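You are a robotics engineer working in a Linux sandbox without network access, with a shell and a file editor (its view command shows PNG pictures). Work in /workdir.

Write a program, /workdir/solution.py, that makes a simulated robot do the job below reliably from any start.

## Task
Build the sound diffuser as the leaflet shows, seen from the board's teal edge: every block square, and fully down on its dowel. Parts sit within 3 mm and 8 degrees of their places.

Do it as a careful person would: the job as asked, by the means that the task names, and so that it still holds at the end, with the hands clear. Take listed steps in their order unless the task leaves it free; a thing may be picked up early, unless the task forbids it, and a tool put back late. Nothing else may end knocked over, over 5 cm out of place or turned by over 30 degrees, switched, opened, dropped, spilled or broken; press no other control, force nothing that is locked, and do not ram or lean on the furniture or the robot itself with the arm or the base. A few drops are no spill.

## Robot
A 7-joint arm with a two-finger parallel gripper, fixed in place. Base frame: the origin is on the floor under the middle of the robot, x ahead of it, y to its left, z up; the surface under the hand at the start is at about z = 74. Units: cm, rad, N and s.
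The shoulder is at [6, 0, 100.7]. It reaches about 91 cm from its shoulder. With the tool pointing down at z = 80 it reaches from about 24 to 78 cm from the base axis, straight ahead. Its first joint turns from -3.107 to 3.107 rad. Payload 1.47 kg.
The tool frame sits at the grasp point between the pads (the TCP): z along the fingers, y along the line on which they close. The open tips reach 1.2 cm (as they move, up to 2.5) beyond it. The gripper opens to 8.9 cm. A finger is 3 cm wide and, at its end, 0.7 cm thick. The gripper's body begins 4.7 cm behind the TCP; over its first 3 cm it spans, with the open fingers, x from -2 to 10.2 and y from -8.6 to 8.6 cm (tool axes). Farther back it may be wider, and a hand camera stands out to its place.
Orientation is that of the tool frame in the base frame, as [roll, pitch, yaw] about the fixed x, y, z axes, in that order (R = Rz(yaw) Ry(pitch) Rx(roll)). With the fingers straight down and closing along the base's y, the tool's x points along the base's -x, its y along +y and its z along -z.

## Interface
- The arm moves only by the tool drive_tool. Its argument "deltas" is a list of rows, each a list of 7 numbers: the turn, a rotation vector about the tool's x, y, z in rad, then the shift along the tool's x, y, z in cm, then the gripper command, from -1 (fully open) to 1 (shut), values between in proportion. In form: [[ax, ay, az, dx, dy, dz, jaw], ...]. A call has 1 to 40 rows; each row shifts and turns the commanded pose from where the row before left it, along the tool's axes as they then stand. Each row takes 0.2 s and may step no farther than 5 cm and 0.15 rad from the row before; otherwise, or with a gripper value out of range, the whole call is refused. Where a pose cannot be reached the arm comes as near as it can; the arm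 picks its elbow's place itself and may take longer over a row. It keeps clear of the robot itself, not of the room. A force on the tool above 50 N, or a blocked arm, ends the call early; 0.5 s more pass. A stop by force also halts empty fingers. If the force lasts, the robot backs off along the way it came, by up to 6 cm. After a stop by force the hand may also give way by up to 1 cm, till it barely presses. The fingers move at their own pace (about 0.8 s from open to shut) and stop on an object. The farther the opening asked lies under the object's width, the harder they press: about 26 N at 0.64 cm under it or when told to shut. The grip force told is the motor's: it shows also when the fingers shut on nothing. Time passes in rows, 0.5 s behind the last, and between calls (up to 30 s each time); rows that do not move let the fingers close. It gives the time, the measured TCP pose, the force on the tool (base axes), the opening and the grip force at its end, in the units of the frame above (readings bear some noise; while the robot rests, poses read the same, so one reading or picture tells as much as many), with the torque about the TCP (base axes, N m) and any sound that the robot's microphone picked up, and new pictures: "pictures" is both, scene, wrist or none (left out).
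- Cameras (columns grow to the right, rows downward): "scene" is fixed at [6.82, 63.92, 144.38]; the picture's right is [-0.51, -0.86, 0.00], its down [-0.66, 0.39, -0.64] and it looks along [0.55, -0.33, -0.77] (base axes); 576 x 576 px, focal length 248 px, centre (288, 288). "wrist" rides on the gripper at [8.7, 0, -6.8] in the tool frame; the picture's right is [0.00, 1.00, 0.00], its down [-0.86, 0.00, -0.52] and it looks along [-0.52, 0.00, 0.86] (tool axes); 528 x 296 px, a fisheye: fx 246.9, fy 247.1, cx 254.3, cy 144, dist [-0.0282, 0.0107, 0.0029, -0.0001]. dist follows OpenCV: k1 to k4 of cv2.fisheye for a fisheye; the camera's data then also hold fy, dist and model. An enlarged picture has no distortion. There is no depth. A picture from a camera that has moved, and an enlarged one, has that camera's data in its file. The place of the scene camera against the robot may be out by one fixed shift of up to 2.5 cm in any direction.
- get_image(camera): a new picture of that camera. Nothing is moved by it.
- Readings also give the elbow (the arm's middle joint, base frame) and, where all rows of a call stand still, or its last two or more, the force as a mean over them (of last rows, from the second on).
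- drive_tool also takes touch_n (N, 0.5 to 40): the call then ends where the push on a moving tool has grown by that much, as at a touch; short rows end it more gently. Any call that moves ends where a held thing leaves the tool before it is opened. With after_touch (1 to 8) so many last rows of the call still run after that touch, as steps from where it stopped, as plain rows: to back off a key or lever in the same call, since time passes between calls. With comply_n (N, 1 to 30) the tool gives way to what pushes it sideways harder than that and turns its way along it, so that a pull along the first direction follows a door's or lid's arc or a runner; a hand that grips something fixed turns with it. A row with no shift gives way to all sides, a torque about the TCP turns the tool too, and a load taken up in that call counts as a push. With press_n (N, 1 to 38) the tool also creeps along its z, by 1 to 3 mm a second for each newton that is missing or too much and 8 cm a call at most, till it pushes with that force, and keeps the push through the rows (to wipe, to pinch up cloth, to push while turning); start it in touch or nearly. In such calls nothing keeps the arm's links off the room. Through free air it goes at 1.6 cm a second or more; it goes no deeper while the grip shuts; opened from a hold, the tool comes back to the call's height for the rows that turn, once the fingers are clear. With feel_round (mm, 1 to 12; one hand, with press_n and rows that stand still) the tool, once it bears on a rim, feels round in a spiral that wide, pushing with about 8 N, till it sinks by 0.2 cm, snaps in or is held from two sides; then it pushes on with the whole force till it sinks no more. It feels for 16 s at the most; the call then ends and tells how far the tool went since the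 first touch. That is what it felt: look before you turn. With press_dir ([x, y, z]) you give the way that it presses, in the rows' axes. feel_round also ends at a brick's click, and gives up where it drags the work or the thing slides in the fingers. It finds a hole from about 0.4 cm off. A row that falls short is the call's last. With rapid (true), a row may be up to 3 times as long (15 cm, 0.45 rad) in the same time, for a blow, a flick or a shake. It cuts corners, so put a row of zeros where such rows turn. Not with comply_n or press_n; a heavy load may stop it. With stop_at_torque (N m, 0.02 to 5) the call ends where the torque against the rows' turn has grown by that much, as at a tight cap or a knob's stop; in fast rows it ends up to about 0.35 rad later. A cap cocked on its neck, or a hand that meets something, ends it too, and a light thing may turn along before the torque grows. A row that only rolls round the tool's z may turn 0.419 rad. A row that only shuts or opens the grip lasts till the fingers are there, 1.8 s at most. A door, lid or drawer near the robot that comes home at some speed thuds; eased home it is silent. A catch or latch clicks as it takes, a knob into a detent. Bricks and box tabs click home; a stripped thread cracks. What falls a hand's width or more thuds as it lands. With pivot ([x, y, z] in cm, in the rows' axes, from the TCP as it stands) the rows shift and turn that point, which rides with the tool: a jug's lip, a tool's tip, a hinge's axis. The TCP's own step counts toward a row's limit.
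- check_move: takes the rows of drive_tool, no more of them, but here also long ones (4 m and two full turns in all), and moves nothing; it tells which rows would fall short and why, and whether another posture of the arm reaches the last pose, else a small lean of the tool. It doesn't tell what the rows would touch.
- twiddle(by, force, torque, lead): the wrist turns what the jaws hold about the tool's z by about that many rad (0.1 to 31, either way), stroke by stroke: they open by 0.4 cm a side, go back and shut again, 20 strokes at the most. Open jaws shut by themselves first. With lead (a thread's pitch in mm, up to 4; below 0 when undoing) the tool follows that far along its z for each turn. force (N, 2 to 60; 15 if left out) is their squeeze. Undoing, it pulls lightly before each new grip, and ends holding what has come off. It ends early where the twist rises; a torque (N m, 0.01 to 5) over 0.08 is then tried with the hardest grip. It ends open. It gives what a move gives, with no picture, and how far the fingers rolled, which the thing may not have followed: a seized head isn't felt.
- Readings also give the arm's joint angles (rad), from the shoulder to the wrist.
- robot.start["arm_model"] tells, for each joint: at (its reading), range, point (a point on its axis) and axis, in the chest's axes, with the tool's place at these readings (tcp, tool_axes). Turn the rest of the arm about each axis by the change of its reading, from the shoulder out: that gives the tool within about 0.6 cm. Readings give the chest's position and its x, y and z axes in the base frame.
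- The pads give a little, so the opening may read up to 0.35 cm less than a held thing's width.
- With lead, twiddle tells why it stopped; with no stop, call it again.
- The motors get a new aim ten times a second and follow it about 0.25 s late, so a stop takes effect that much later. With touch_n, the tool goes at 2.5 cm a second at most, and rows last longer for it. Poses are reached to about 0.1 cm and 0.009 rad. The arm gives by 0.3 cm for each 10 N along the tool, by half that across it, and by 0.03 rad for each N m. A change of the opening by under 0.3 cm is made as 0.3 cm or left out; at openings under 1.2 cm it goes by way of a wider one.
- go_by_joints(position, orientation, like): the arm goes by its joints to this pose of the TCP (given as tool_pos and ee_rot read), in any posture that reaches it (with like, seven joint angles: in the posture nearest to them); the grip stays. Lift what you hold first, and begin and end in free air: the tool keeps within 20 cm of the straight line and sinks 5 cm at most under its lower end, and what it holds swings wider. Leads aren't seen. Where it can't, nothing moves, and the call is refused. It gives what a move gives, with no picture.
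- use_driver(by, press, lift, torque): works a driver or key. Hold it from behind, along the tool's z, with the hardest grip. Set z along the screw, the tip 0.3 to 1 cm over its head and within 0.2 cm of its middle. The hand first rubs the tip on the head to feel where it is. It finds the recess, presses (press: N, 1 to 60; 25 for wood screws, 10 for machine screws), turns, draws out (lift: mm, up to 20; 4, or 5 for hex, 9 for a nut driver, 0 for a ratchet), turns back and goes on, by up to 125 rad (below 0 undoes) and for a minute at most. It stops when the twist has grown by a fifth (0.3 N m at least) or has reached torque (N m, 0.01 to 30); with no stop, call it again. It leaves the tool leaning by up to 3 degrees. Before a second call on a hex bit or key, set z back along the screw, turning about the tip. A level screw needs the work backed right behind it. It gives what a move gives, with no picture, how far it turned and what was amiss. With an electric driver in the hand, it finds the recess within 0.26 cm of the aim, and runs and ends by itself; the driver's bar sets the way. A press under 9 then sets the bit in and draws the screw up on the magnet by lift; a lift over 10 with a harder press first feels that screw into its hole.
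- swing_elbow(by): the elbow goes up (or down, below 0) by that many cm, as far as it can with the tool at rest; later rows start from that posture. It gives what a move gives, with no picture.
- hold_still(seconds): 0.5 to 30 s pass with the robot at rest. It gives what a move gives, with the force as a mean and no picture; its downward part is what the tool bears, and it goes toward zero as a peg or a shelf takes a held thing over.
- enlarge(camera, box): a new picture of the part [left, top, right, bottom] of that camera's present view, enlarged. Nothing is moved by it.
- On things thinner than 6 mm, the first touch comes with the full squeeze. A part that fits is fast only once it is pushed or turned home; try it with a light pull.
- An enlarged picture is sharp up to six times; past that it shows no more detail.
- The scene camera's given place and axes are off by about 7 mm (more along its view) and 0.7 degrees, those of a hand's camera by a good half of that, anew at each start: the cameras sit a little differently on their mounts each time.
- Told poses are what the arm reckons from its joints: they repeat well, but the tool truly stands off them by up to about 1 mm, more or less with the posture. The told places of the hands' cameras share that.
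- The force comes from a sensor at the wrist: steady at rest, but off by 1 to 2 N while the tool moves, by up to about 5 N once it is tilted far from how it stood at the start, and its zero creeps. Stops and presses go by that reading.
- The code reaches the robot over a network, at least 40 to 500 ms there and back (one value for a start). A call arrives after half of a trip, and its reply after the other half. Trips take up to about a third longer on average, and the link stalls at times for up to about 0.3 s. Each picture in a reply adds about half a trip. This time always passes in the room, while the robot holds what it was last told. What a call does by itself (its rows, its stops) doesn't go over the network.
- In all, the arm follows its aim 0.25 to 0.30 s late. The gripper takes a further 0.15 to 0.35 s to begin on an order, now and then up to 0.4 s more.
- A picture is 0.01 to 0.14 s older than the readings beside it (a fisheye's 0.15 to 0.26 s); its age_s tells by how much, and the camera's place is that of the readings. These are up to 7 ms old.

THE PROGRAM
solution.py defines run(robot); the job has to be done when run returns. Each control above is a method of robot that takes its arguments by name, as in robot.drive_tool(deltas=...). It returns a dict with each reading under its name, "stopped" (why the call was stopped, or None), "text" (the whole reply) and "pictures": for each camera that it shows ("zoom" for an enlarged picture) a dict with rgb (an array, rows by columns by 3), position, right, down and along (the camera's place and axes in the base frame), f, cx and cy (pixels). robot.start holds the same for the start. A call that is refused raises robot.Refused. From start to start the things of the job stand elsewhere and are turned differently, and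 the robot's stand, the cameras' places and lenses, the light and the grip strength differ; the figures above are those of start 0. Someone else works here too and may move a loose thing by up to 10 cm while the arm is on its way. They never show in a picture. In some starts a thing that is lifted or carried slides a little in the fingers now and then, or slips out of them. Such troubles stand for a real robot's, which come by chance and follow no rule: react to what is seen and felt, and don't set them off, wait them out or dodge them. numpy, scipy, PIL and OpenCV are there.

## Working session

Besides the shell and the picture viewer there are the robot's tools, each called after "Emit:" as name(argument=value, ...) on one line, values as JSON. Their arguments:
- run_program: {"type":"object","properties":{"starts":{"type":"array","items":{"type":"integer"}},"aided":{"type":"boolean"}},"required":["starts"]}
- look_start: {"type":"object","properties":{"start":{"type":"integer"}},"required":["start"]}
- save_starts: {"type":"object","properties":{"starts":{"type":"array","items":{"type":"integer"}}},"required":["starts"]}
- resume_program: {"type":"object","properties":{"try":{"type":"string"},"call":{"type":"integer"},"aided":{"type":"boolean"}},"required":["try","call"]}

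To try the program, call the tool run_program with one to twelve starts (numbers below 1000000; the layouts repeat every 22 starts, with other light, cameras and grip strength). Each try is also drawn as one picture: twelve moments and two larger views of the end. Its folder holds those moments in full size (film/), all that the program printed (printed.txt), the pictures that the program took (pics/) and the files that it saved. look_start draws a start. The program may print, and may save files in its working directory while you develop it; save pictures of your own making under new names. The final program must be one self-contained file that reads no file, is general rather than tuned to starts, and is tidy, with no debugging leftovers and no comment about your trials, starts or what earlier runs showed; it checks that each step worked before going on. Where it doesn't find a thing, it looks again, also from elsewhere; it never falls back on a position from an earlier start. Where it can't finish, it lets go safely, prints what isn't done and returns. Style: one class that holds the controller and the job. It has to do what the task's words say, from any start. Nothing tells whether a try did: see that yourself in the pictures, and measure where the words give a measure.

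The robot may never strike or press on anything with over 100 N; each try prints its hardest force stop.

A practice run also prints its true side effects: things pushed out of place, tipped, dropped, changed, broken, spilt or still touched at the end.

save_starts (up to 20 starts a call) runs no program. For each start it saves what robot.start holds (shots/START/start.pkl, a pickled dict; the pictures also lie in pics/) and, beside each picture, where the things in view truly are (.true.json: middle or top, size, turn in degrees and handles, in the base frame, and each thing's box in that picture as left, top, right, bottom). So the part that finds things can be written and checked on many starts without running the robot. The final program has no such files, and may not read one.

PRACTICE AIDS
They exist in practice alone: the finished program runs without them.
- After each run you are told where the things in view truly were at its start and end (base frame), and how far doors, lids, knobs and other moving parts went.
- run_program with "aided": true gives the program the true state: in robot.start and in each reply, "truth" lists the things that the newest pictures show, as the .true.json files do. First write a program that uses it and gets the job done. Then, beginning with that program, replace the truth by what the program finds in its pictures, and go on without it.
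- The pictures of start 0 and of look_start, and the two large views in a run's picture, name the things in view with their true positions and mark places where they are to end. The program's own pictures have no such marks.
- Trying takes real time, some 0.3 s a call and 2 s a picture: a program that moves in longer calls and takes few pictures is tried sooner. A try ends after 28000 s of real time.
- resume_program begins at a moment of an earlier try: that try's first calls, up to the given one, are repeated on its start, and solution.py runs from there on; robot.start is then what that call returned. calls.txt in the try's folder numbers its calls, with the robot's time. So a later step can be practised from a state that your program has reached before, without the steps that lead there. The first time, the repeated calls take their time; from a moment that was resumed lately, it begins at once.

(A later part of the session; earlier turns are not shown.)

Emit:
run_program(starts=[204,300,301,302,303,304,305,306,307,308,309,310])

```text
start 204: the program ran to its end; ended at 1084 s after 567 calls; force stops 0; side effects: none; picture: runs/030_start204/film.png
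truly, at the start (base frame, cm): medium diffuser block middle [18.6, 40.7, 77.8], turned 66.0 degrees; short diffuser block middle [39.1, 57.4, 75.3], turned -130.0 degrees; tall diffuser block middle [53.1, 48.7, 79.1], turned 68.0 degrees; low diffuser block middle [64.8, -6.7, 76.5], turned -121.0 degrees; medium diffuser block middle [35.2, 49.4, 77.8], turned -26.0 degrees; low diffuser block middle [81.4, -1.8, 76.5], turned -152.0 degrees; tall diffuser block middle [49.4, 11.9, 79.1], turned 73.0 degrees; medium diffuser block middle [63.2, 8.8, 77.8], turned 130.0 degrees; short diffuser block middle [88.3, 10.5, 75.3], turned 114.0 degrees; medium diffuser block middle [40.0, 67.4, 77.8], turned 72.0 degrees; low diffuser block middle [89.9, 1.6, 76.5], turned 157.0 degrees; short diffuser block middle [30.7, 32.2, 75.3], turned 52.0 degrees; tall diffuser block middle [40.7, 19.3, 79.1], turned 173.0 degrees; tall diffuser block middle [12.8, 49.3, 79.1], turned 170.0 degrees; low diffuser block middle [45.6, 45.4, 76.5], turned 88.0 degrees; short diffuser block middle [28.6, 43.3, 75.3], turned 65.0 degrees
truly, at the end (base frame, cm): medium diffuser block middle [67.0, 28.2, 79.3], turned 45.0 degrees; short diffuser block middle [64.0, 25.3, 76.8], turned -135.0 degrees; tall diffuser block middle [55.2, 34.1, 80.6], turned 45.0 degrees; low diffuser block middle [64.0, 31.2, 78.0], turned -45.0 degrees; medium diffuser block middle [55.2, 40.0, 79.3], turned -45.0 degrees; low diffuser block middle [49.3, 28.2, 78.0], turned -135.0 degrees; tall diffuser block middle [61.0, 22.4, 80.6], turned 135.0 degrees; medium diffuser block middle [61.1, 28.2, 79.3], turned 135.0 degrees; short diffuser block middle [52.3, 25.3, 76.8], turned 45.0 degrees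; medium diffuser block middle [52.2, 31.2, 79.3], turned 45.0 degrees; low diffuser block middle [58.1, 19.4, 78.0], turned -135.0 degrees; short diffuser block middle [58.2, 37.0, 76.8], turned 45.0 degrees; tall diffuser block middle [46.4, 31.2, 80.6], turned -135.0 degrees; tall diffuser block middle [61.1, 34.1, 80.6], turned 135.0 degrees; low diffuser block middle [55.2, 28.2, 78.0], turned -45.0 degrees; short diffuser block middle [58.1, 25.3, 76.8], turned 45.0 degrees
The diffuser is built.

start 300: the program ran to its end; ended at 1125 s after 632 calls; force stops 0; side effects: none; picture: runs/030_start300/film.png
truly, at the start (base frame, cm): medium diffuser block middle [35.1, 79.1, 77.8], turned 130.0 degrees; short diffuser block middle [11.8, 58.2, 75.3], turned 66.0 degrees; tall diffuser block middle [40.6, 57.2, 79.1], turned -130.0 degrees; low diffuser block middle [50.7, 18.5, 76.5], turned 20.0 degrees; medium diffuser block middle [24.1, 48.0, 77.8], turned -140.0 degrees; low diffuser block middle [43.5, 26.0, 76.5], turned -41.0 degrees; tall diffuser block middle [73.6, 21.7, 79.1], turned -35.0 degrees; medium diffuser block middle [74.9, 29.7, 77.8], turned -150.0 degrees; short diffuser block middle [67.5, 35.2, 75.3], turned 168.0 degrees; medium diffuser block middle [35.0, 32.0, 77.8], turned -170.0 degrees; low diffuser block middle [71.0, 3.5, 76.5], turned 83.0 degrees; short diffuser block middle [42.4, 74.1, 75.3], turned 29.0 degrees; tall diffuser block middle [59.1, 20.3, 79.1], turned 11.0 degrees; tall diffuser block middle [27.7, 66.1, 79.1], turned -8.0 degrees; low diffuser block middle [19.7, 69.4, 76.5], turned 98.0 degrees; short diffuser block middle [31.8, 56.3, 75.3], turned 54.0 degrees
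truly, at the end (base frame, cm): medium diffuser block middle [45.2, 45.3, 79.3], turned 135.0 degrees; short diffuser block middle [51.1, 39.5, 76.8], turned 45.0 degrees; tall diffuser block middle [39.4, 45.3, 80.6], turned 134.0 degrees; low diffuser block middle [42.3, 42.4, 78.0], turned 45.0 degrees; medium diffuser block middle [48.2, 54.1, 79.3], turned -45.0 degrees; low diffuser block middle [45.2, 51.2, 78.0], turned 134.0 degrees; tall diffuser block middle [54.0, 36.5, 80.6], turned -45.0 degrees; medium diffuser block middle [54.0, 42.4, 79.3], turned -136.0 degrees; short diffuser block middle [51.1, 51.2, 76.8], turned 45.0 degrees; medium diffuser block middle [59.9, 42.4, 79.3], turned -135.0 degrees; low diffuser block middle [57.0, 45.3, 78.0], turned 135.0 degrees; short diffuser block middle [45.2, 39.5, 76.8], turned -46.0 degrees; tall diffuser block middle [54.0, 48.3, 80.6], turned 45.0 degrees; tall diffuser block middle [48.1, 48.3, 80.6], turned -45.0 degrees; low diffuser block middle [48.2, 42.4, 78.0], turned -46.0 degrees; short diffuser block middle [57.0, 39.5, 76.8], turned 45.0 degrees
Looking again: a block is not where it was.
The diffuser is built.

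start 301: the program ran to its end; ended at 1058 s after 595 calls; force stops 0; side effects: none; picture: runs/030_start301/film.png
truly, at the start (base frame, cm): medium diffuser block middle [23.3, 30.9, 77.8], turned 119.0 degrees; short diffuser block middle [18.1, 69.4, 75.3], turned -7.0 degrees; tall diffuser block middle [25.9, 64.3, 79.1], turned -69.0 degrees; low diffuser block middle [50.0, 8.1, 76.5], turned -57.0 degrees; medium diffuser block middle [51.3, 47.6, 77.8], turned 45.0 degrees; low diffuser block middle [51.1, 25.0, 76.5], turned -31.0 degrees; tall diffuser block middle [72.8, 21.1, 79.1], turned -82.0 degrees; medium diffuser block middle [44.1, 18.6, 77.8], turned 149.0 degrees; short diffuser block middle [53.4, 16.5, 75.3], turned 76.0 degrees; medium diffuser block middle [2.1, 51.9, 77.8], turned 34.0 degrees; low diffuser block middle [69.4, 29.6, 76.5], turned 158.0 degrees; short diffuser block middle [46.6, 53.0, 75.3], turned 110.0 degrees; tall diffuser block middle [60.6, 13.6, 79.1], turned 157.0 degrees; tall diffuser block middle [27.3, 77.2, 79.1], turned 0.0 degrees; low diffuser block middle [17.0, 39.0, 76.5], turned -165.0 degrees; short diffuser block middle [28.5, 55.1, 75.3], turned 49.0 degrees
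truly, at the end (base frame, cm): medium diffuser block middle [43.4, 38.9, 79.3], turned 135.0 degrees; short diffuser block middle [40.5, 47.7, 76.8], turned -135.0 degrees; tall diffuser block middle [43.4, 33.0, 80.6], turned -135.0 degrees; low diffuser block middle [40.5, 30.0, 78.0], turned 45.0 degrees; medium diffuser block middle [37.5, 50.6, 79.3], turned 45.0 degrees; low diffuser block middle [31.7, 38.9, 78.0], turned 45.0 degrees; tall diffuser block middle [43.4, 44.7, 80.6], turned -45.0 degrees; medium diffuser block middle [34.6, 41.8, 79.3], turned 135.0 degrees; short diffuser block middle [34.6, 35.9, 76.8], turned -45.0 degrees; medium diffuser block middle [49.3, 38.8, 79.3], turned -45.0 degrees; low diffuser block middle [37.5, 38.9, 78.0], turned 134.0 degrees; short diffuser block middle [40.5, 36.0, 76.8], turned 44.0 degrees; tall diffuser block middle [37.5, 44.7, 80.6], turned -135.0 degrees; tall diffuser block middle [28.7, 41.8, 80.6], turned -45.0 degrees; low diffuser block middle [34.6, 47.7, 78.0], turned 134.0 degrees; short diffuser block middle [46.3, 36.0, 76.8], turned 44.0 degrees
Looking again: a block slipped out of the fingers.
The diffuser is built.

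start 302: the program ran to its end; ended at 1052 s after 565 calls; force stops 0; side effects: none; picture: runs/030_start302/film.png
truly, at the start (base frame, cm): medium diffuser block middle [81.8, 33.8, 77.8], turned -91.0 degrees; short diffuser block middle [43.8, 7.1, 75.3], turned 108.0 degrees; tall diffuser block middle [54.0, 12.4, 79.1], turned -122.0 degrees; low diffuser block middle [48.6, -46.4, 76.5], turned -30.0 degrees; medium diffuser block middle [42.1, 18.8, 77.8], turned 83.0 degrees; low diffuser block middle [58.5, -28.0, 76.5], turned -148.0 degrees; tall diffuser block middle [46.7, -36.2, 79.1], turned 9.0 degrees; medium diffuser block middle [76.8, -10.0, 77.8], turned 18.0 degrees; short diffuser block middle [69.7, -30.3, 75.3], turned 61.0 degrees; medium diffuser block middle [46.5, 27.2, 77.8], turned -85.0 degrees; low diffuser block middle [41.2, -14.0, 76.5], turned 179.0 degrees; short diffuser block middle [75.7, 24.4, 75.3], turned 98.0 degrees; tall diffuser block middle [43.8, -28.6, 79.1], turned 80.0 degrees; tall diffuser block middle [58.3, 25.4, 79.1], turned -176.0 degrees; low diffuser block middle [46.7, -5.9, 76.5], turned -164.0 degrees; short diffuser block middle [65.2, 29.8, 75.3], turned -135.0 degrees
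truly, at the end (base frame, cm): medium diffuser block middle [59.0, -5.0, 79.3], turned -90.0 degrees; short diffuser block middle [63.2, -17.4, 76.8], turned 180.0 degrees; tall diffuser block middle [54.9, -0.8, 80.6], turned 180.0 degrees; low diffuser block middle [63.2, -0.8, 78.0], turned 0.0 degrees; medium diffuser block middle [67.3, -17.4, 79.3], turned 90.0 degrees; low diffuser block middle [54.9, -5.0, 78.0], turned -90.0 degrees; tall diffuser block middle [63.2, -5.0, 80.6], turned 90.0 degrees; medium diffuser block middle [63.2, -13.3, 79.3], turned 90.0 degrees; short diffuser block middle [67.3, -5.0, 76.8], turned 90.0 degrees; medium diffuser block middle [67.3, -0.8, 79.3], turned -90.0 degrees; low diffuser block middle [67.3, -13.2, 78.0], turned 180.0 degrees; short diffuser block middle [54.9, -9.1, 76.8], turned 90.0 degrees; tall diffuser block middle [59.0, -17.4, 80.6], turned 90.0 degrees; tall diffuser block middle [67.3, -9.1, 80.6], turned 180.0 degrees; low diffuser block middle [59.0, -9.1, 78.0], turned 180.0 degrees; short diffuser block middle [59.0, -13.3, 76.8], turned 180.0 degrees
The diffuser is built.

start 303: the program ran to its end; ended at 1818 s after 938 calls; force stops 0; side effects: none; picture: runs/030_start303/film.png
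truly, at the start (base frame, cm): medium diffuser block middle [18.8, 48.7, 77.8], turned -139.0 degrees; short diffuser block middle [9.6, 62.2, 75.3], turned 19.0 degrees; tall diffuser block middle [27.5, 50.5, 79.1], turned 116.0 degrees; low diffuser block middle [50.8, 1.9, 76.5], turned 100.0 degrees; medium diffuser block middle [23.6, 42.6, 77.8], turned 160.0 degrees; low diffuser block middle [65.5, -0.1, 76.5], turned -9.0 degrees; tall diffuser block middle [63.5, 11.2, 79.1], turned 73.0 degrees; medium diffuser block middle [58.5, 25.1, 77.8], turned -37.0 degrees; short diffuser block middle [69.8, 22.7, 75.3], turned 63.0 degrees; medium diffuser block middle [2.8, 56.4, 77.8], turned -76.0 degrees; low diffuser block middle [46.0, 11.7, 76.5], turned -138.0 degrees; short diffuser block middle [50.7, 50.6, 75.3], turned 132.0 degrees; tall diffuser block middle [72.0, 14.1, 79.1], turned -126.0 degrees; tall diffuser block middle [28.6, 61.7, 79.1], turned 116.0 degrees; low diffuser block middle [27.5, 75.4, 76.5], turned -133.0 degrees; short diffuser block middle [44.2, 54.8, 75.3], turned -77.0 degrees
truly, at the end (base frame, cm): medium diffuser block middle [38.1, 38.3, 79.3], turned -135.0 degrees; short diffuser block middle [43.9, 44.2, 76.8], turned -45.0 degrees; tall diffuser block middle [46.9, 41.3, 80.6], turned 135.0 degrees; low diffuser block middle [41.0, 35.4, 78.0], turned 45.0 degrees; medium diffuser block middle [46.8, 35.4, 79.3], turned 135.0 degrees; low diffuser block middle [35.1, 35.4, 78.0], turned 135.0 degrees; tall diffuser block middle [32.2, 38.3, 80.6], turned 136.0 degrees; medium diffuser block middle [52.7, 35.4, 79.3], turned -45.0 degrees; short diffuser block middle [49.8, 32.5, 76.8], turned 45.0 degrees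; medium diffuser block middle [41.0, 47.2, 79.3], turned -135.0 degrees; low diffuser block middle [49.8, 38.4, 78.0], turned -135.0 degrees; short diffuser block middle [43.9, 32.5, 76.8], turned 45.0 degrees; tall diffuser block middle [41.0, 41.3, 80.6], turned -135.0 degrees; tall diffuser block middle [46.9, 29.6, 80.6], turned 135.0 degrees; low diffuser block middle [43.9, 26.6, 78.0], turned -135.0 degrees; short diffuser block middle [38.1, 32.5, 76.8], turned 135.0 degrees
Looking again: a block slipped out of the fingers.
Looking again: a block slipped out of the fingers.
Looking again: a block slipped out of the fingers.
Looking again: a block slipped out of the fingers.
Looking again: a block is not where it was.
Looking again: a block slipped out of the fingers.
The diffuser is built.

start 304: the program ran to its end; ended at 1478 s after 717 calls; force stops 0; side effects: none; picture: runs/030_start304/film.png
truly, at the start (base frame, cm): medium diffuser block middle [18.5, 41.1, 77.8], turned 174.0 degrees; short diffuser block middle [18.9, 53.9, 75.3], turned -97.0 degrees; tall diffuser block middle [26.1, 49.1, 79.1], turned -43.0 degrees; low diffuser block middle [42.8, 23.3, 76.5], turned -57.0 degrees; medium diffuser block middle [34.5, 50.3, 77.8], turned 20.0 degrees; low diffuser block middle [74.9, -0.3, 76.5], turned -14.0 degrees; tall diffuser block middle [64.8, 1.5, 79.1], turned 31.0 degrees; medium diffuser block middle [83.1, 23.9, 77.8], turned -104.0 degrees; short diffuser block middle [67.9, 28.2, 75.3], turned -14.0 degrees; medium diffuser block middle [35.6, 58.5, 77.8], turned 34.0 degrees; low diffuser block middle [44.7, 15.1, 76.5], turned 107.0 degrees; short diffuser block middle [23.1, 60.2, 75.3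], turned 46.0 degrees; tall diffuser block middle [69.2, 8.6, 79.1], turned -31.0 degrees; tall diffuser block middle [11.4, 59.9, 79.1], turned 44.0 degrees; low diffuser block middle [25.6, 68.5, 76.5], turned -146.0 degrees; short diffuser block middle [9.6, 50.8, 75.3], turned -140.0 degrees
truly, at the end (base frame, cm): medium diffuser block middle [45.2, 38.3, 79.3], turned 135.0 degrees; short diffuser block middle [45.2, 32.4, 76.8], turned 135.0 degrees; tall diffuser block middle [54.0, 41.2, 80.6], turned -45.0 degrees; low diffuser block middle [42.2, 35.4, 78.0], turned -45.0 degrees; medium diffuser block middle [59.9, 35.4, 79.3], turned 45.0 degrees; low diffuser block middle [56.9, 38.3, 78.0], turned 45.0 degrees; tall diffuser block middle [48.1, 41.2, 80.6], turned 45.0 degrees; medium diffuser block middle [54.0, 35.4, 79.3], turned -45.0 degrees; short diffuser block middle [56.9, 32.4, 76.8], turned 44.0 degrees; medium diffuser block middle [48.1, 47.1, 79.3], turned -45.0 degrees; low diffuser block middle [51.1, 26.6, 78.0], turned 135.0 degrees; short diffuser block middle [51.1, 44.2, 76.8], turned 45.0 degrees; tall diffuser block middle [54.0, 29.5, 80.6], turned 45.0 degrees; tall diffuser block middle [39.3, 38.3, 80.6], turned 45.0 degrees; low diffuser block middle [48.1, 35.4, 78.0], turned -135.0 degrees; short diffuser block middle [51.1, 32.4, 76.8], turned -135.0 degrees
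Looking again: a block slipped out of the fingers.
Looking again: a block slipped out of the fingers.
The diffuser is built.

start 305: the program ran to its end; ended at 1150 s after 613 calls; force stops 0; side effects: none; picture: runs/030_start305/film.png
truly, at the start (base frame, cm): medium diffuser block middle [21.6, 73.4, 77.8], turned -145.0 degrees; short diffuser block middle [10.0, 62.6, 75.3], turned -110.0 degrees; tall diffuser block middle [24.5, 59.5, 79.1], turned -34.0 degrees; low diffuser block middle [55.3, 14.6, 76.5], turned -116.0 degrees; medium diffuser block middle [23.8, 36.5, 77.8], turned -59.0 degrees; low diffuser block middle [65.8, 33.0, 76.5], turned 101.0 degrees; tall diffuser block middle [65.5, 16.3, 79.1], turned 127.0 degrees; medium diffuser block middle [74.7, 8.9, 77.8], turned -30.0 degrees; short diffuser block middle [57.8, 23.8, 75.3], turned 170.0 degrees; medium diffuser block middle [17.1, 42.6, 77.8], turned -103.0 degrees; low diffuser block middle [60.9, 45.3, 76.5], turned 171.0 degrees; short diffuser block middle [28.0, 49.3, 75.3], turned 98.0 degrees; tall diffuser block middle [76.6, 21.6, 79.1], turned 109.0 degrees; tall diffuser block middle [32.3, 64.6, 79.1], turned -78.0 degrees; low diffuser block middle [25.8, 81.1, 76.5], turned -98.0 degrees; short diffuser block middle [41.7, 22.8, 75.3], turned 167.0 degrees
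truly, at the end (base frame, cm): medium diffuser block middle [41.7, 41.8, 79.3], turned -135.0 degrees; short diffuser block middle [47.6, 47.7, 76.8], turned -135.0 degrees; tall diffuser block middle [50.5, 44.7, 80.6], turned -45.0 degrees; low diffuser block middle [41.7, 47.7, 78.0], turned -135.0 degrees; medium diffuser block middle [56.4, 38.9, 79.3], turned -45.0 degrees; low diffuser block middle [53.4, 41.8, 78.0], turned 135.0 degrees; tall diffuser block middle [44.6, 44.7, 80.6], turned 135.0 degrees; medium diffuser block middle [50.5, 38.8, 79.3], turned 45.0 degrees; short diffuser block middle [41.7, 35.9, 76.8], turned 135.0 degrees; medium diffuser block middle [44.6, 50.6, 79.3], turned -135.0 degrees; low diffuser block middle [38.8, 38.9, 78.0], turned -135.0 degrees; short diffuser block middle [53.4, 35.9, 76.8], turned -135.0 degrees; tall diffuser block middle [35.8, 41.8, 80.6], turned 135.0 degrees; tall diffuser block middle [50.5, 33.0, 80.6], turned -135.0 degrees; low diffuser block middle [47.6, 30.0, 78.0], turned -135.0 degrees; short diffuser block middle [47.5, 35.9, 76.8], turned 135.0 degrees
Looking again: a block is not where it was.
The diffuser is built.

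start 306: the program ran to its end; ended at 1011 s after 598 calls; force stops 0; side effects: none; picture: runs/030_start306/film.png
truly, at the start (base frame, cm): medium diffuser block middle [16.2, 49.8, 77.8], turned 9.0 degrees; short diffuser block middle [33.2, 61.3, 75.3], turned -74.0 degrees; tall diffuser block middle [56.0, 50.1, 79.1], turned -9.0 degrees; low diffuser block middle [54.5, 21.1, 76.5], turned 166.0 degrees; medium diffuser block middle [7.8, 52.8, 77.8], turned -150.0 degrees; low diffuser block middle [34.4, 22.9, 76.5], turned -140.0 degrees; tall diffuser block middle [66.6, 9.4, 79.1], turned -143.0 degrees; medium diffuser block middle [67.8, 37.2, 77.8], turned 63.0 degrees; short diffuser block middle [52.9, 11.6, 75.3], turned -58.0 degrees; medium diffuser block middle [25.7, 50.8, 77.8], turned 12.0 degrees; low diffuser block middle [72.6, 27.6, 76.5], turned -62.0 degrees; short diffuser block middle [36.8, 29.9, 75.3], turned 120.0 degrees; tall diffuser block middle [63.0, 28.7, 79.1], turned -170.0 degrees; tall diffuser block middle [36.2, 77.9, 79.1], turned 167.0 degrees; low diffuser block middle [13.1, 71.3, 76.5], turned 122.0 degrees; short diffuser block middle [26.2, 71.4, 75.3], turned -64.0 degrees
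truly, at the end (base frame, cm): medium diffuser block middle [56.2, 38.9, 79.3], turned -45.0 degrees; short diffuser block middle [53.3, 35.9, 76.8], turned -135.0 degrees; tall diffuser block middle [50.3, 33.0, 80.6], turned -45.0 degrees; low diffuser block middle [41.6, 47.7, 78.0], turned -135.0 degrees; medium diffuser block middle [44.5, 50.7, 79.3], turned 135.0 degrees; low diffuser block middle [53.3, 41.8, 78.0], turned -135.0 degrees; tall diffuser block middle [44.5, 44.8, 80.6], turned -135.0 degrees; medium diffuser block middle [41.6, 41.9, 79.3], turned 44.0 degrees; short diffuser block middle [47.5, 47.7, 76.8], turned 45.0 degrees; medium diffuser block middle [50.4, 38.9, 79.3], turned -45.0 degrees; low diffuser block middle [47.4, 30.1, 78.0], turned -46.0 degrees; short diffuser block middle [47.4, 35.9, 76.8], turned 45.0 degrees; tall diffuser block middle [50.4, 44.7, 80.6], turned -135.0 degrees; tall diffuser block middle [35.7, 41.9, 80.6], turned 134.0 degrees; low diffuser block middle [44.5, 38.9, 78.0], turned 45.0 degrees; short diffuser block middle [41.5, 36.0, 76.8], turned -135.0 degrees
Looking again: a block is not where it was.
The diffuser is built.

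start 307: the program ran to its end; ended at 959 s after 532 calls; force stops 0; side effects: none; picture: runs/030_start307/film.png
truly, at the start (base frame, cm): medium diffuser block middle [7.4, 71.7, 77.8], turned 79.0 degrees; short diffuser block middle [23.0, 65.4, 75.3], turned 62.0 degrees; tall diffuser block middle [32.5, 73.5, 79.1], turned -74.0 degrees; low diffuser block middle [48.3, 19.1, 76.5], turned -147.0 degrees; medium diffuser block middle [25.2, 53.9, 77.8], turned 25.0 degrees; low diffuser block middle [63.5, 36.4, 76.5], turned 162.0 degrees; tall diffuser block middle [73.4, 11.0, 79.1], turned -71.0 degrees; medium diffuser block middle [58.9, 17.3, 77.8], turned -171.0 degrees; short diffuser block middle [31.3, 22.7, 75.3], turned -18.0 degrees; medium diffuser block middle [6.1, 60.6, 77.8], turned -64.0 degrees; low diffuser block middle [38.7, 20.1, 76.5], turned 48.0 degrees; short diffuser block middle [29.2, 60.1, 75.3], turned -62.0 degrees; tall diffuser block middle [56.3, 0.6, 79.1], turned -1.0 degrees; tall diffuser block middle [14.1, 41.8, 79.1], turned 43.0 degrees; low diffuser block middle [15.3, 52.4, 76.5], turned -164.0 degrees; short diffuser block middle [22.6, 32.6, 75.3], turned -73.0 degrees
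truly, at the end (base frame, cm): medium diffuser block middle [37.5, 50.6, 79.3], turned 45.0 degrees; short diffuser block middle [40.5, 35.9, 76.8], turned -45.0 degrees; tall diffuser block middle [28.7, 41.8, 80.6], turned -135.0 degrees; low diffuser block middle [46.3, 41.8, 78.0], turned -134.0 degrees; medium diffuser block middle [34.6, 41.8, 79.3], turned -45.0 degrees; low diffuser block middle [31.7, 38.9, 78.0], turned -135.0 degrees; tall diffuser block middle [37.5, 44.7, 80.6], turned -44.0 degrees; medium diffuser block middle [49.3, 38.9, 79.3], turned -135.0 degrees; short diffuser block middle [46.4, 35.9, 76.8], turned 45.0 degrees; medium diffuser block middle [43.4, 38.8, 79.3], turned -135.0 degrees; low diffuser block middle [34.6, 47.7, 78.0], turned 45.0 degrees; short diffuser block middle [34.6, 35.9, 76.8], turned -44.0 degrees; tall diffuser block middle [43.4, 44.7, 80.6], turned 45.0 degrees; tall diffuser block middle [43.4, 33.0, 80.6], turned 45.0 degrees; low diffuser block middle [40.5, 30.0, 78.0], turned 135.0 degrees; short diffuser block middle [40.5, 47.7, 76.8], turned -45.0 degrees
The diffuser is built.

start 308: the program ran to its end; ended at 1301 s after 579 calls; force stops 0; side effects: none; picture: runs/030_start308/film.png
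truly, at the start (base frame, cm): medium diffuser block middle [27.5, 48.9, 77.8], turned 46.0 degrees; short diffuser block middle [24.5, 78.5, 75.3], turned -23.0 degrees; tall diffuser block middle [26.6, 70.9, 79.1], turned 45.0 degrees; low diffuser block middle [63.3, 1.2, 76.5], turned -136.0 degrees; medium diffuser block middle [40.7, 63.0, 77.8], turned -89.0 degrees; low diffuser block middle [71.1, 28.9, 76.5], turned 151.0 degrees; tall diffuser block middle [73.2, 8.9, 79.1], turned 167.0 degrees; medium diffuser block middle [52.9, 20.9, 77.8], turned 22.0 degrees; short diffuser block middle [64.2, 44.4, 75.3], turned 122.0 degrees; medium diffuser block middle [25.5, 62.2, 77.8], turned 130.0 degrees; low diffuser block middle [44.6, 19.4, 76.5], turned -67.0 degrees; short diffuser block middle [34.8, 31.8, 75.3], turned 145.0 degrees; tall diffuser block middle [60.9, 30.1, 79.1], turned 29.0 degrees; tall diffuser block middle [24.8, 38.0, 79.1], turned 132.0 degrees; low diffuser block middle [54.2, 54.8, 76.5], turned -131.0 degrees; short diffuser block middle [16.9, 57.3, 75.3], turned 167.0 degrees
truly, at the end (base frame, cm): medium diffuser block middle [56.2, 39.0, 79.3], turned 45.0 degrees; short diffuser block middle [41.5, 36.1, 76.8], turned 135.0 degrees; tall diffuser block middle [50.4, 44.9, 80.6], turned 45.0 degrees; low diffuser block middle [44.5, 39.0, 78.0], turned -45.0 degrees; medium diffuser block middle [41.6, 41.9, 79.3], turned -135.0 degrees; low diffuser block middle [38.6, 39.0, 78.0], turned -135.0 degrees; tall diffuser block middle [50.3, 33.1, 80.6], turned -135.0 degrees; medium diffuser block middle [44.5, 50.7, 79.3], turned 45.0 degrees; short diffuser block middle [47.4, 36.0, 76.8], turned 135.0 degrees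; medium diffuser block middle [50.3, 39.0, 79.3], turned 135.0 degrees; low diffuser block middle [53.3, 41.9, 78.0], turned -45.0 degrees; short diffuser block middle [53.3, 36.1, 76.8], turned -135.0 degrees; tall diffuser block middle [44.5, 44.8, 80.6], turned 45.0 degrees; tall diffuser block middle [35.7, 41.9, 80.6], turned 135.0 degrees; low diffuser block middle [47.4, 30.2, 78.0], turned -135.0 degrees; short diffuser block middle [47.4, 47.8, 76.8], turned 134.0 degrees
The diffuser is built.

start 309: the program ran to its end; ended at 1115 s after 573 calls; force stops 0; side effects: none; picture: runs/030_start309/film.png
truly, at the start (base frame, cm): medium diffuser block middle [12.2, 54.5, 77.8], turned 47.0 degrees; short diffuser block middle [43.6, 59.7, 75.3], turned -42.0 degrees; tall diffuser block middle [-8.7, 69.4, 79.1], turned 154.0 degrees; low diffuser block middle [56.3, 41.7, 76.5], turned 90.0 degrees; medium diffuser block middle [31.9, 73.3, 77.8], turned -23.0 degrees; low diffuser block middle [58.2, 18.3, 76.5], turned -130.0 degrees; tall diffuser block middle [60.8, 30.4, 79.1], turned 171.0 degrees; medium diffuser block middle [50.3, 35.6, 77.8], turned -110.0 degrees; short diffuser block middle [43.1, 27.2, 75.3], turned 71.0 degrees; medium diffuser block middle [14.5, 62.2, 77.8], turned 70.0 degrees; low diffuser block middle [20.8, 37.9, 76.5], turned -83.0 degrees; short diffuser block middle [26.7, 68.0, 75.3], turned -125.0 degrees; tall diffuser block middle [50.6, 16.0, 79.1], turned 25.0 degrees; tall diffuser block middle [8.7, 73.5, 79.1], turned -180.0 degrees; low diffuser block middle [1.7, 54.7, 76.5], turned -144.0 degrees; short diffuser block middle [8.6, 44.0, 75.3], turned 3.0 degrees
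truly, at the end (base frame, cm): medium diffuser block middle [36.2, 46.0, 79.3], turned 45.0 degrees; short diffuser block middle [27.4, 43.1, 76.8], turned 135.0 degrees; tall diffuser block middle [30.4, 51.9, 80.6], turned 135.0 degrees; low diffuser block middle [30.4, 46.0, 78.0], turned 45.0 degrees; medium diffuser block middle [27.4, 49.0, 79.3], turned -45.0 degrees; low diffuser block middle [33.3, 37.2, 78.0], turned -135.0 degrees; tall diffuser block middle [36.2, 40.2, 80.6], turned -135.0 degrees; medium diffuser block middle [42.1, 46.0, 79.3], turned -135.0 degrees; short diffuser block middle [39.2, 43.1, 76.8], turned -135.0 degrees; medium diffuser block middle [30.3, 57.8, 79.3], turned 45.0 degrees; low diffuser block middle [24.5, 46.0, 78.0], turned -134.0 degrees; short diffuser block middle [33.3, 43.1, 76.8], turned -135.0 degrees; tall diffuser block middle [36.2, 51.9, 80.6], turned 45.0 degrees; tall diffuser block middle [21.6, 49.0, 80.6], turned 135.0 degrees; low diffuser block middle [27.4, 54.8, 78.0], turned 135.0 degrees; short diffuser block middle [33.3, 54.9, 76.8], turned 45.0 degrees
The diffuser is built.

start 310: the program ran to its end; ended at 1296 s after 743 calls; force stops 0; side effects: none; picture: runs/030_start310/film.png
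truly, at the start (base frame, cm): medium diffuser block middle [13.6, 48.7, 77.8], turned 121.0 degrees; short diffuser block middle [18.2, 35.8, 75.3], turned 87.0 degrees; tall diffuser block middle [39.7, 60.3, 79.1], turned -6.0 degrees; low diffuser block middle [24.6, 28.4, 76.5], turned -90.0 degrees; medium diffuser block middle [28.9, 52.8, 77.8], turned 51.0 degrees; low diffuser block middle [66.1, 25.7, 76.5], turned 77.0 degrees; tall diffuser block middle [59.3, 19.4, 79.1], turned 128.0 degrees; medium diffuser block middle [47.4, 10.7, 77.8], turned -104.0 degrees; short diffuser block middle [75.6, 19.5, 75.3], turned -119.0 degrees; medium diffuser block middle [8.0, 54.9, 77.8], turned -96.0 degrees; low diffuser block middle [33.0, 22.1, 76.5], turned 49.0 degrees; short diffuser block middle [27.8, 68.3, 75.3], turned 58.0 degrees; tall diffuser block middle [77.3, 11.1, 79.1], turned -70.0 degrees; tall diffuser block middle [22.4, 73.0, 79.1], turned 30.0 degrees; low diffuser block middle [16.6, 66.6, 76.5], turned -57.0 degrees; short diffuser block middle [28.8, 41.4, 75.3], turned 177.0 degrees
truly, at the end (base frame, cm): medium diffuser block middle [41.7, 34.7, 79.3], turned 45.0 degrees; short diffuser block middle [47.5, 40.6, 76.8], turned 135.0 degrees; tall diffuser block middle [44.6, 37.6, 80.6], turned -45.0 degrees; low diffuser block middle [41.7, 40.6, 78.0], turned -135.0 degrees; medium diffuser block middle [56.3, 31.8, 79.3], turned 45.0 degrees; low diffuser block middle [44.6, 31.8, 78.0], turned 45.0 degrees; tall diffuser block middle [50.5, 37.6, 80.6], turned 135.0 degrees; medium diffuser block middle [50.5, 31.8, 79.3], turned -45.0 degrees; short diffuser block middle [41.7, 28.9, 76.8], turned -135.0 degrees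; medium diffuser block middle [44.6, 43.5, 79.3], turned -135.0 degrees; low diffuser block middle [53.4, 34.7, 78.0], turned 45.0 degrees; short diffuser block middle [47.5, 28.9, 76.8], turned 135.0 degrees; tall diffuser block middle [50.5, 25.9, 80.6], turned -44.0 degrees; tall diffuser block middle [35.8, 34.7, 80.6], turned -45.0 degrees; low diffuser block middle [47.6, 23.0, 78.0], turned 135.0 degrees; short diffuser block middle [53.4, 28.9, 76.8], turned -135.0 degrees
Looking again: a block slipped out of the fingers.
Looking again: a block slipped out of the fingers.
The diffuser is built.
```

```bash
cd /workdir && ls runs/030_start303 runs/030_start303/film | head -40
```

```text
runs/030_start303:
calls.txt
film
film.png
pics
printed.txt
solution.py

runs/030_start303/film:
00_0s.png
01_53s.png
02_101s.png
03_151s.png
04_263s.png
05_406s.png
06_638s.png
07_835s.png
08_1029s.png
09_1204s.png
10_1481s.png
11_1818s.png
```

View /workdir/runs/030_start303/film.png

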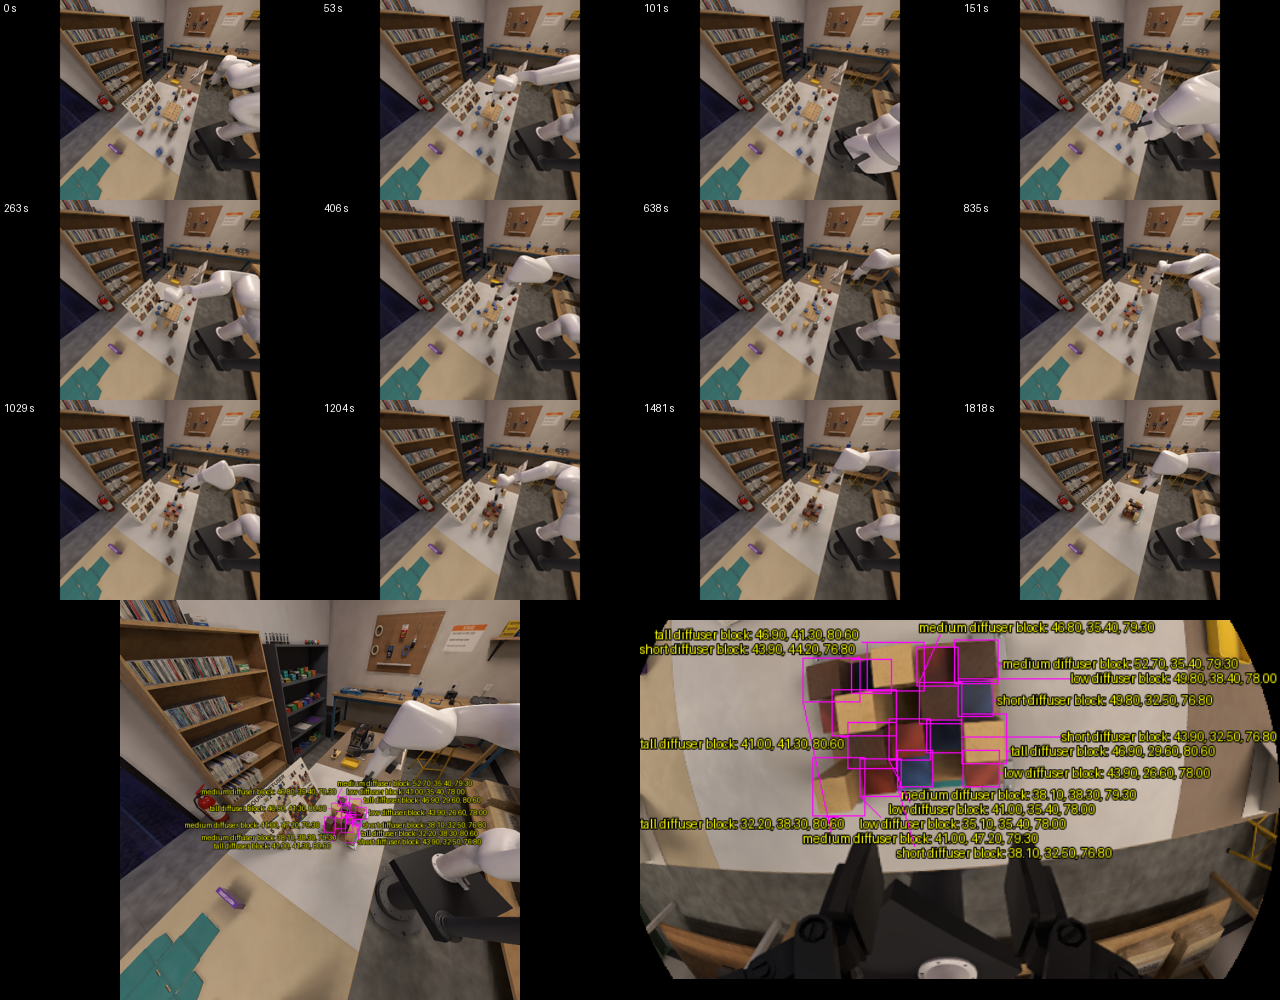

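```bash
cd /workdir && ls runs/030_start303/pics | tail -12; cat > endmont.py <<'Q'
import sys,glob,cv2,numpy as np
T=[]
for d in sorted(glob.glob(f'runs/{sys.argv[1]}_start*')):
    P=sorted(glob.glob(d+'/pics/*.png'),key=lambda p:int(p.split('/')[-1].split('_')[0]))
    im=cv2.resize(cv2.imread(P[int(sys.argv[2])]),(400,400),interpolation=cv2.INTER_AREA)
    cv2.putText(im,d.split('start')[1],(5,22),0,0.7,(0,255,255),2); T.append(im)
while len(T)%4: T.append(T[0]*0)
cv2.imwrite('tmp/end.png',np.vstack([np.hstack(T[i:i+4]) for i in range(0,len(T),4)]))
Q
python3 endmont.py 030 -3
```

```text
974_zoom.json
974_zoom.png
986_zoom.json
986_zoom.png
989_zoom.json
989_zoom.png
992_zoom.json
992_zoom.png
995_zoom.json
995_zoom.png
998_zoom.json
998_zoom.png
```

View /workdir/tmp/end.png

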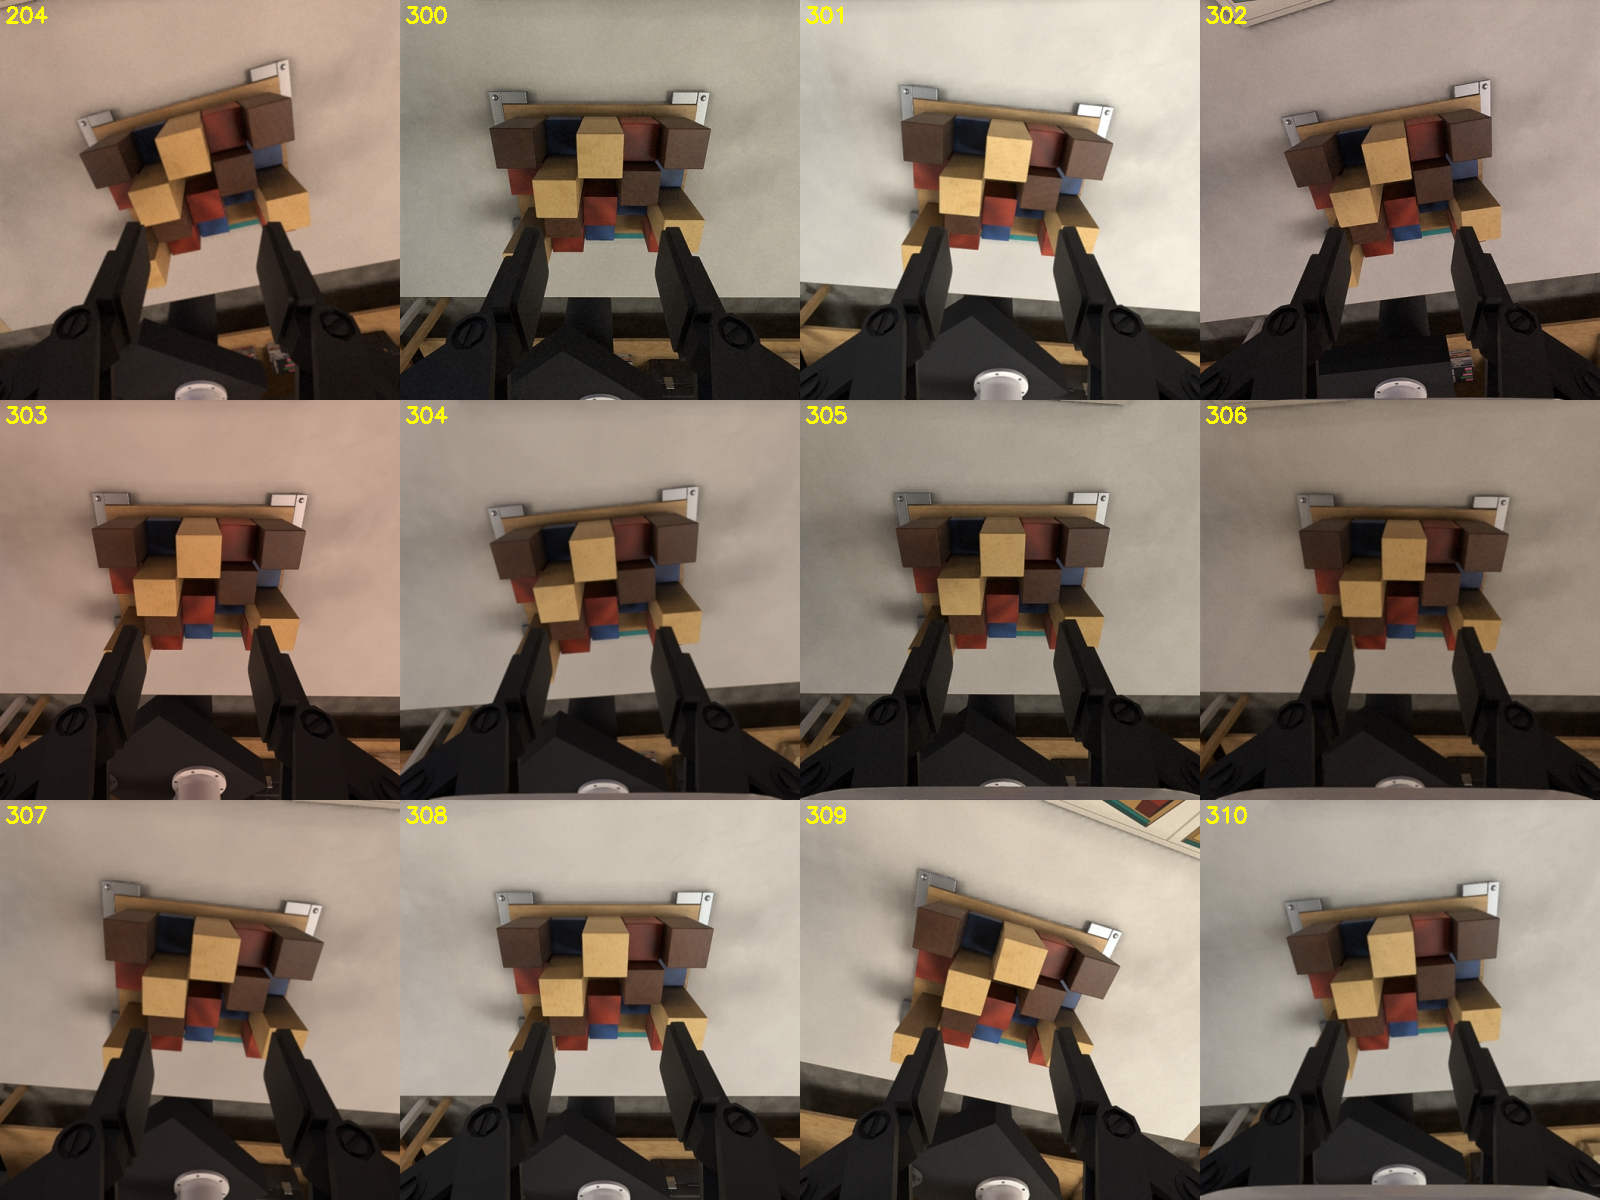

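```bash
cd /workdir && cmp solution.py final_030.py && ls runs/030_start305/pics/*zoom.png | sort -t/ -k4 -n | sed -n 9,12p; python3 - <<'Q'
import glob,cv2
P=sorted(glob.glob('/workdir/runs/030_start305/pics/*zoom.png'),key=lambda p:int(p.split('/')[-1].split('_')[0]))
im=cv2.imread(P[9]); print(im.shape); cv2.imwrite('/workdir/tmp/leaf.png',im)
Q
```

```text
runs/030_start305/pics/039_zoom.png
runs/030_start305/pics/043_zoom.png
runs/030_start305/pics/046_zoom.png
runs/030_start305/pics/081_zoom.png
(528, 528, 3)
```

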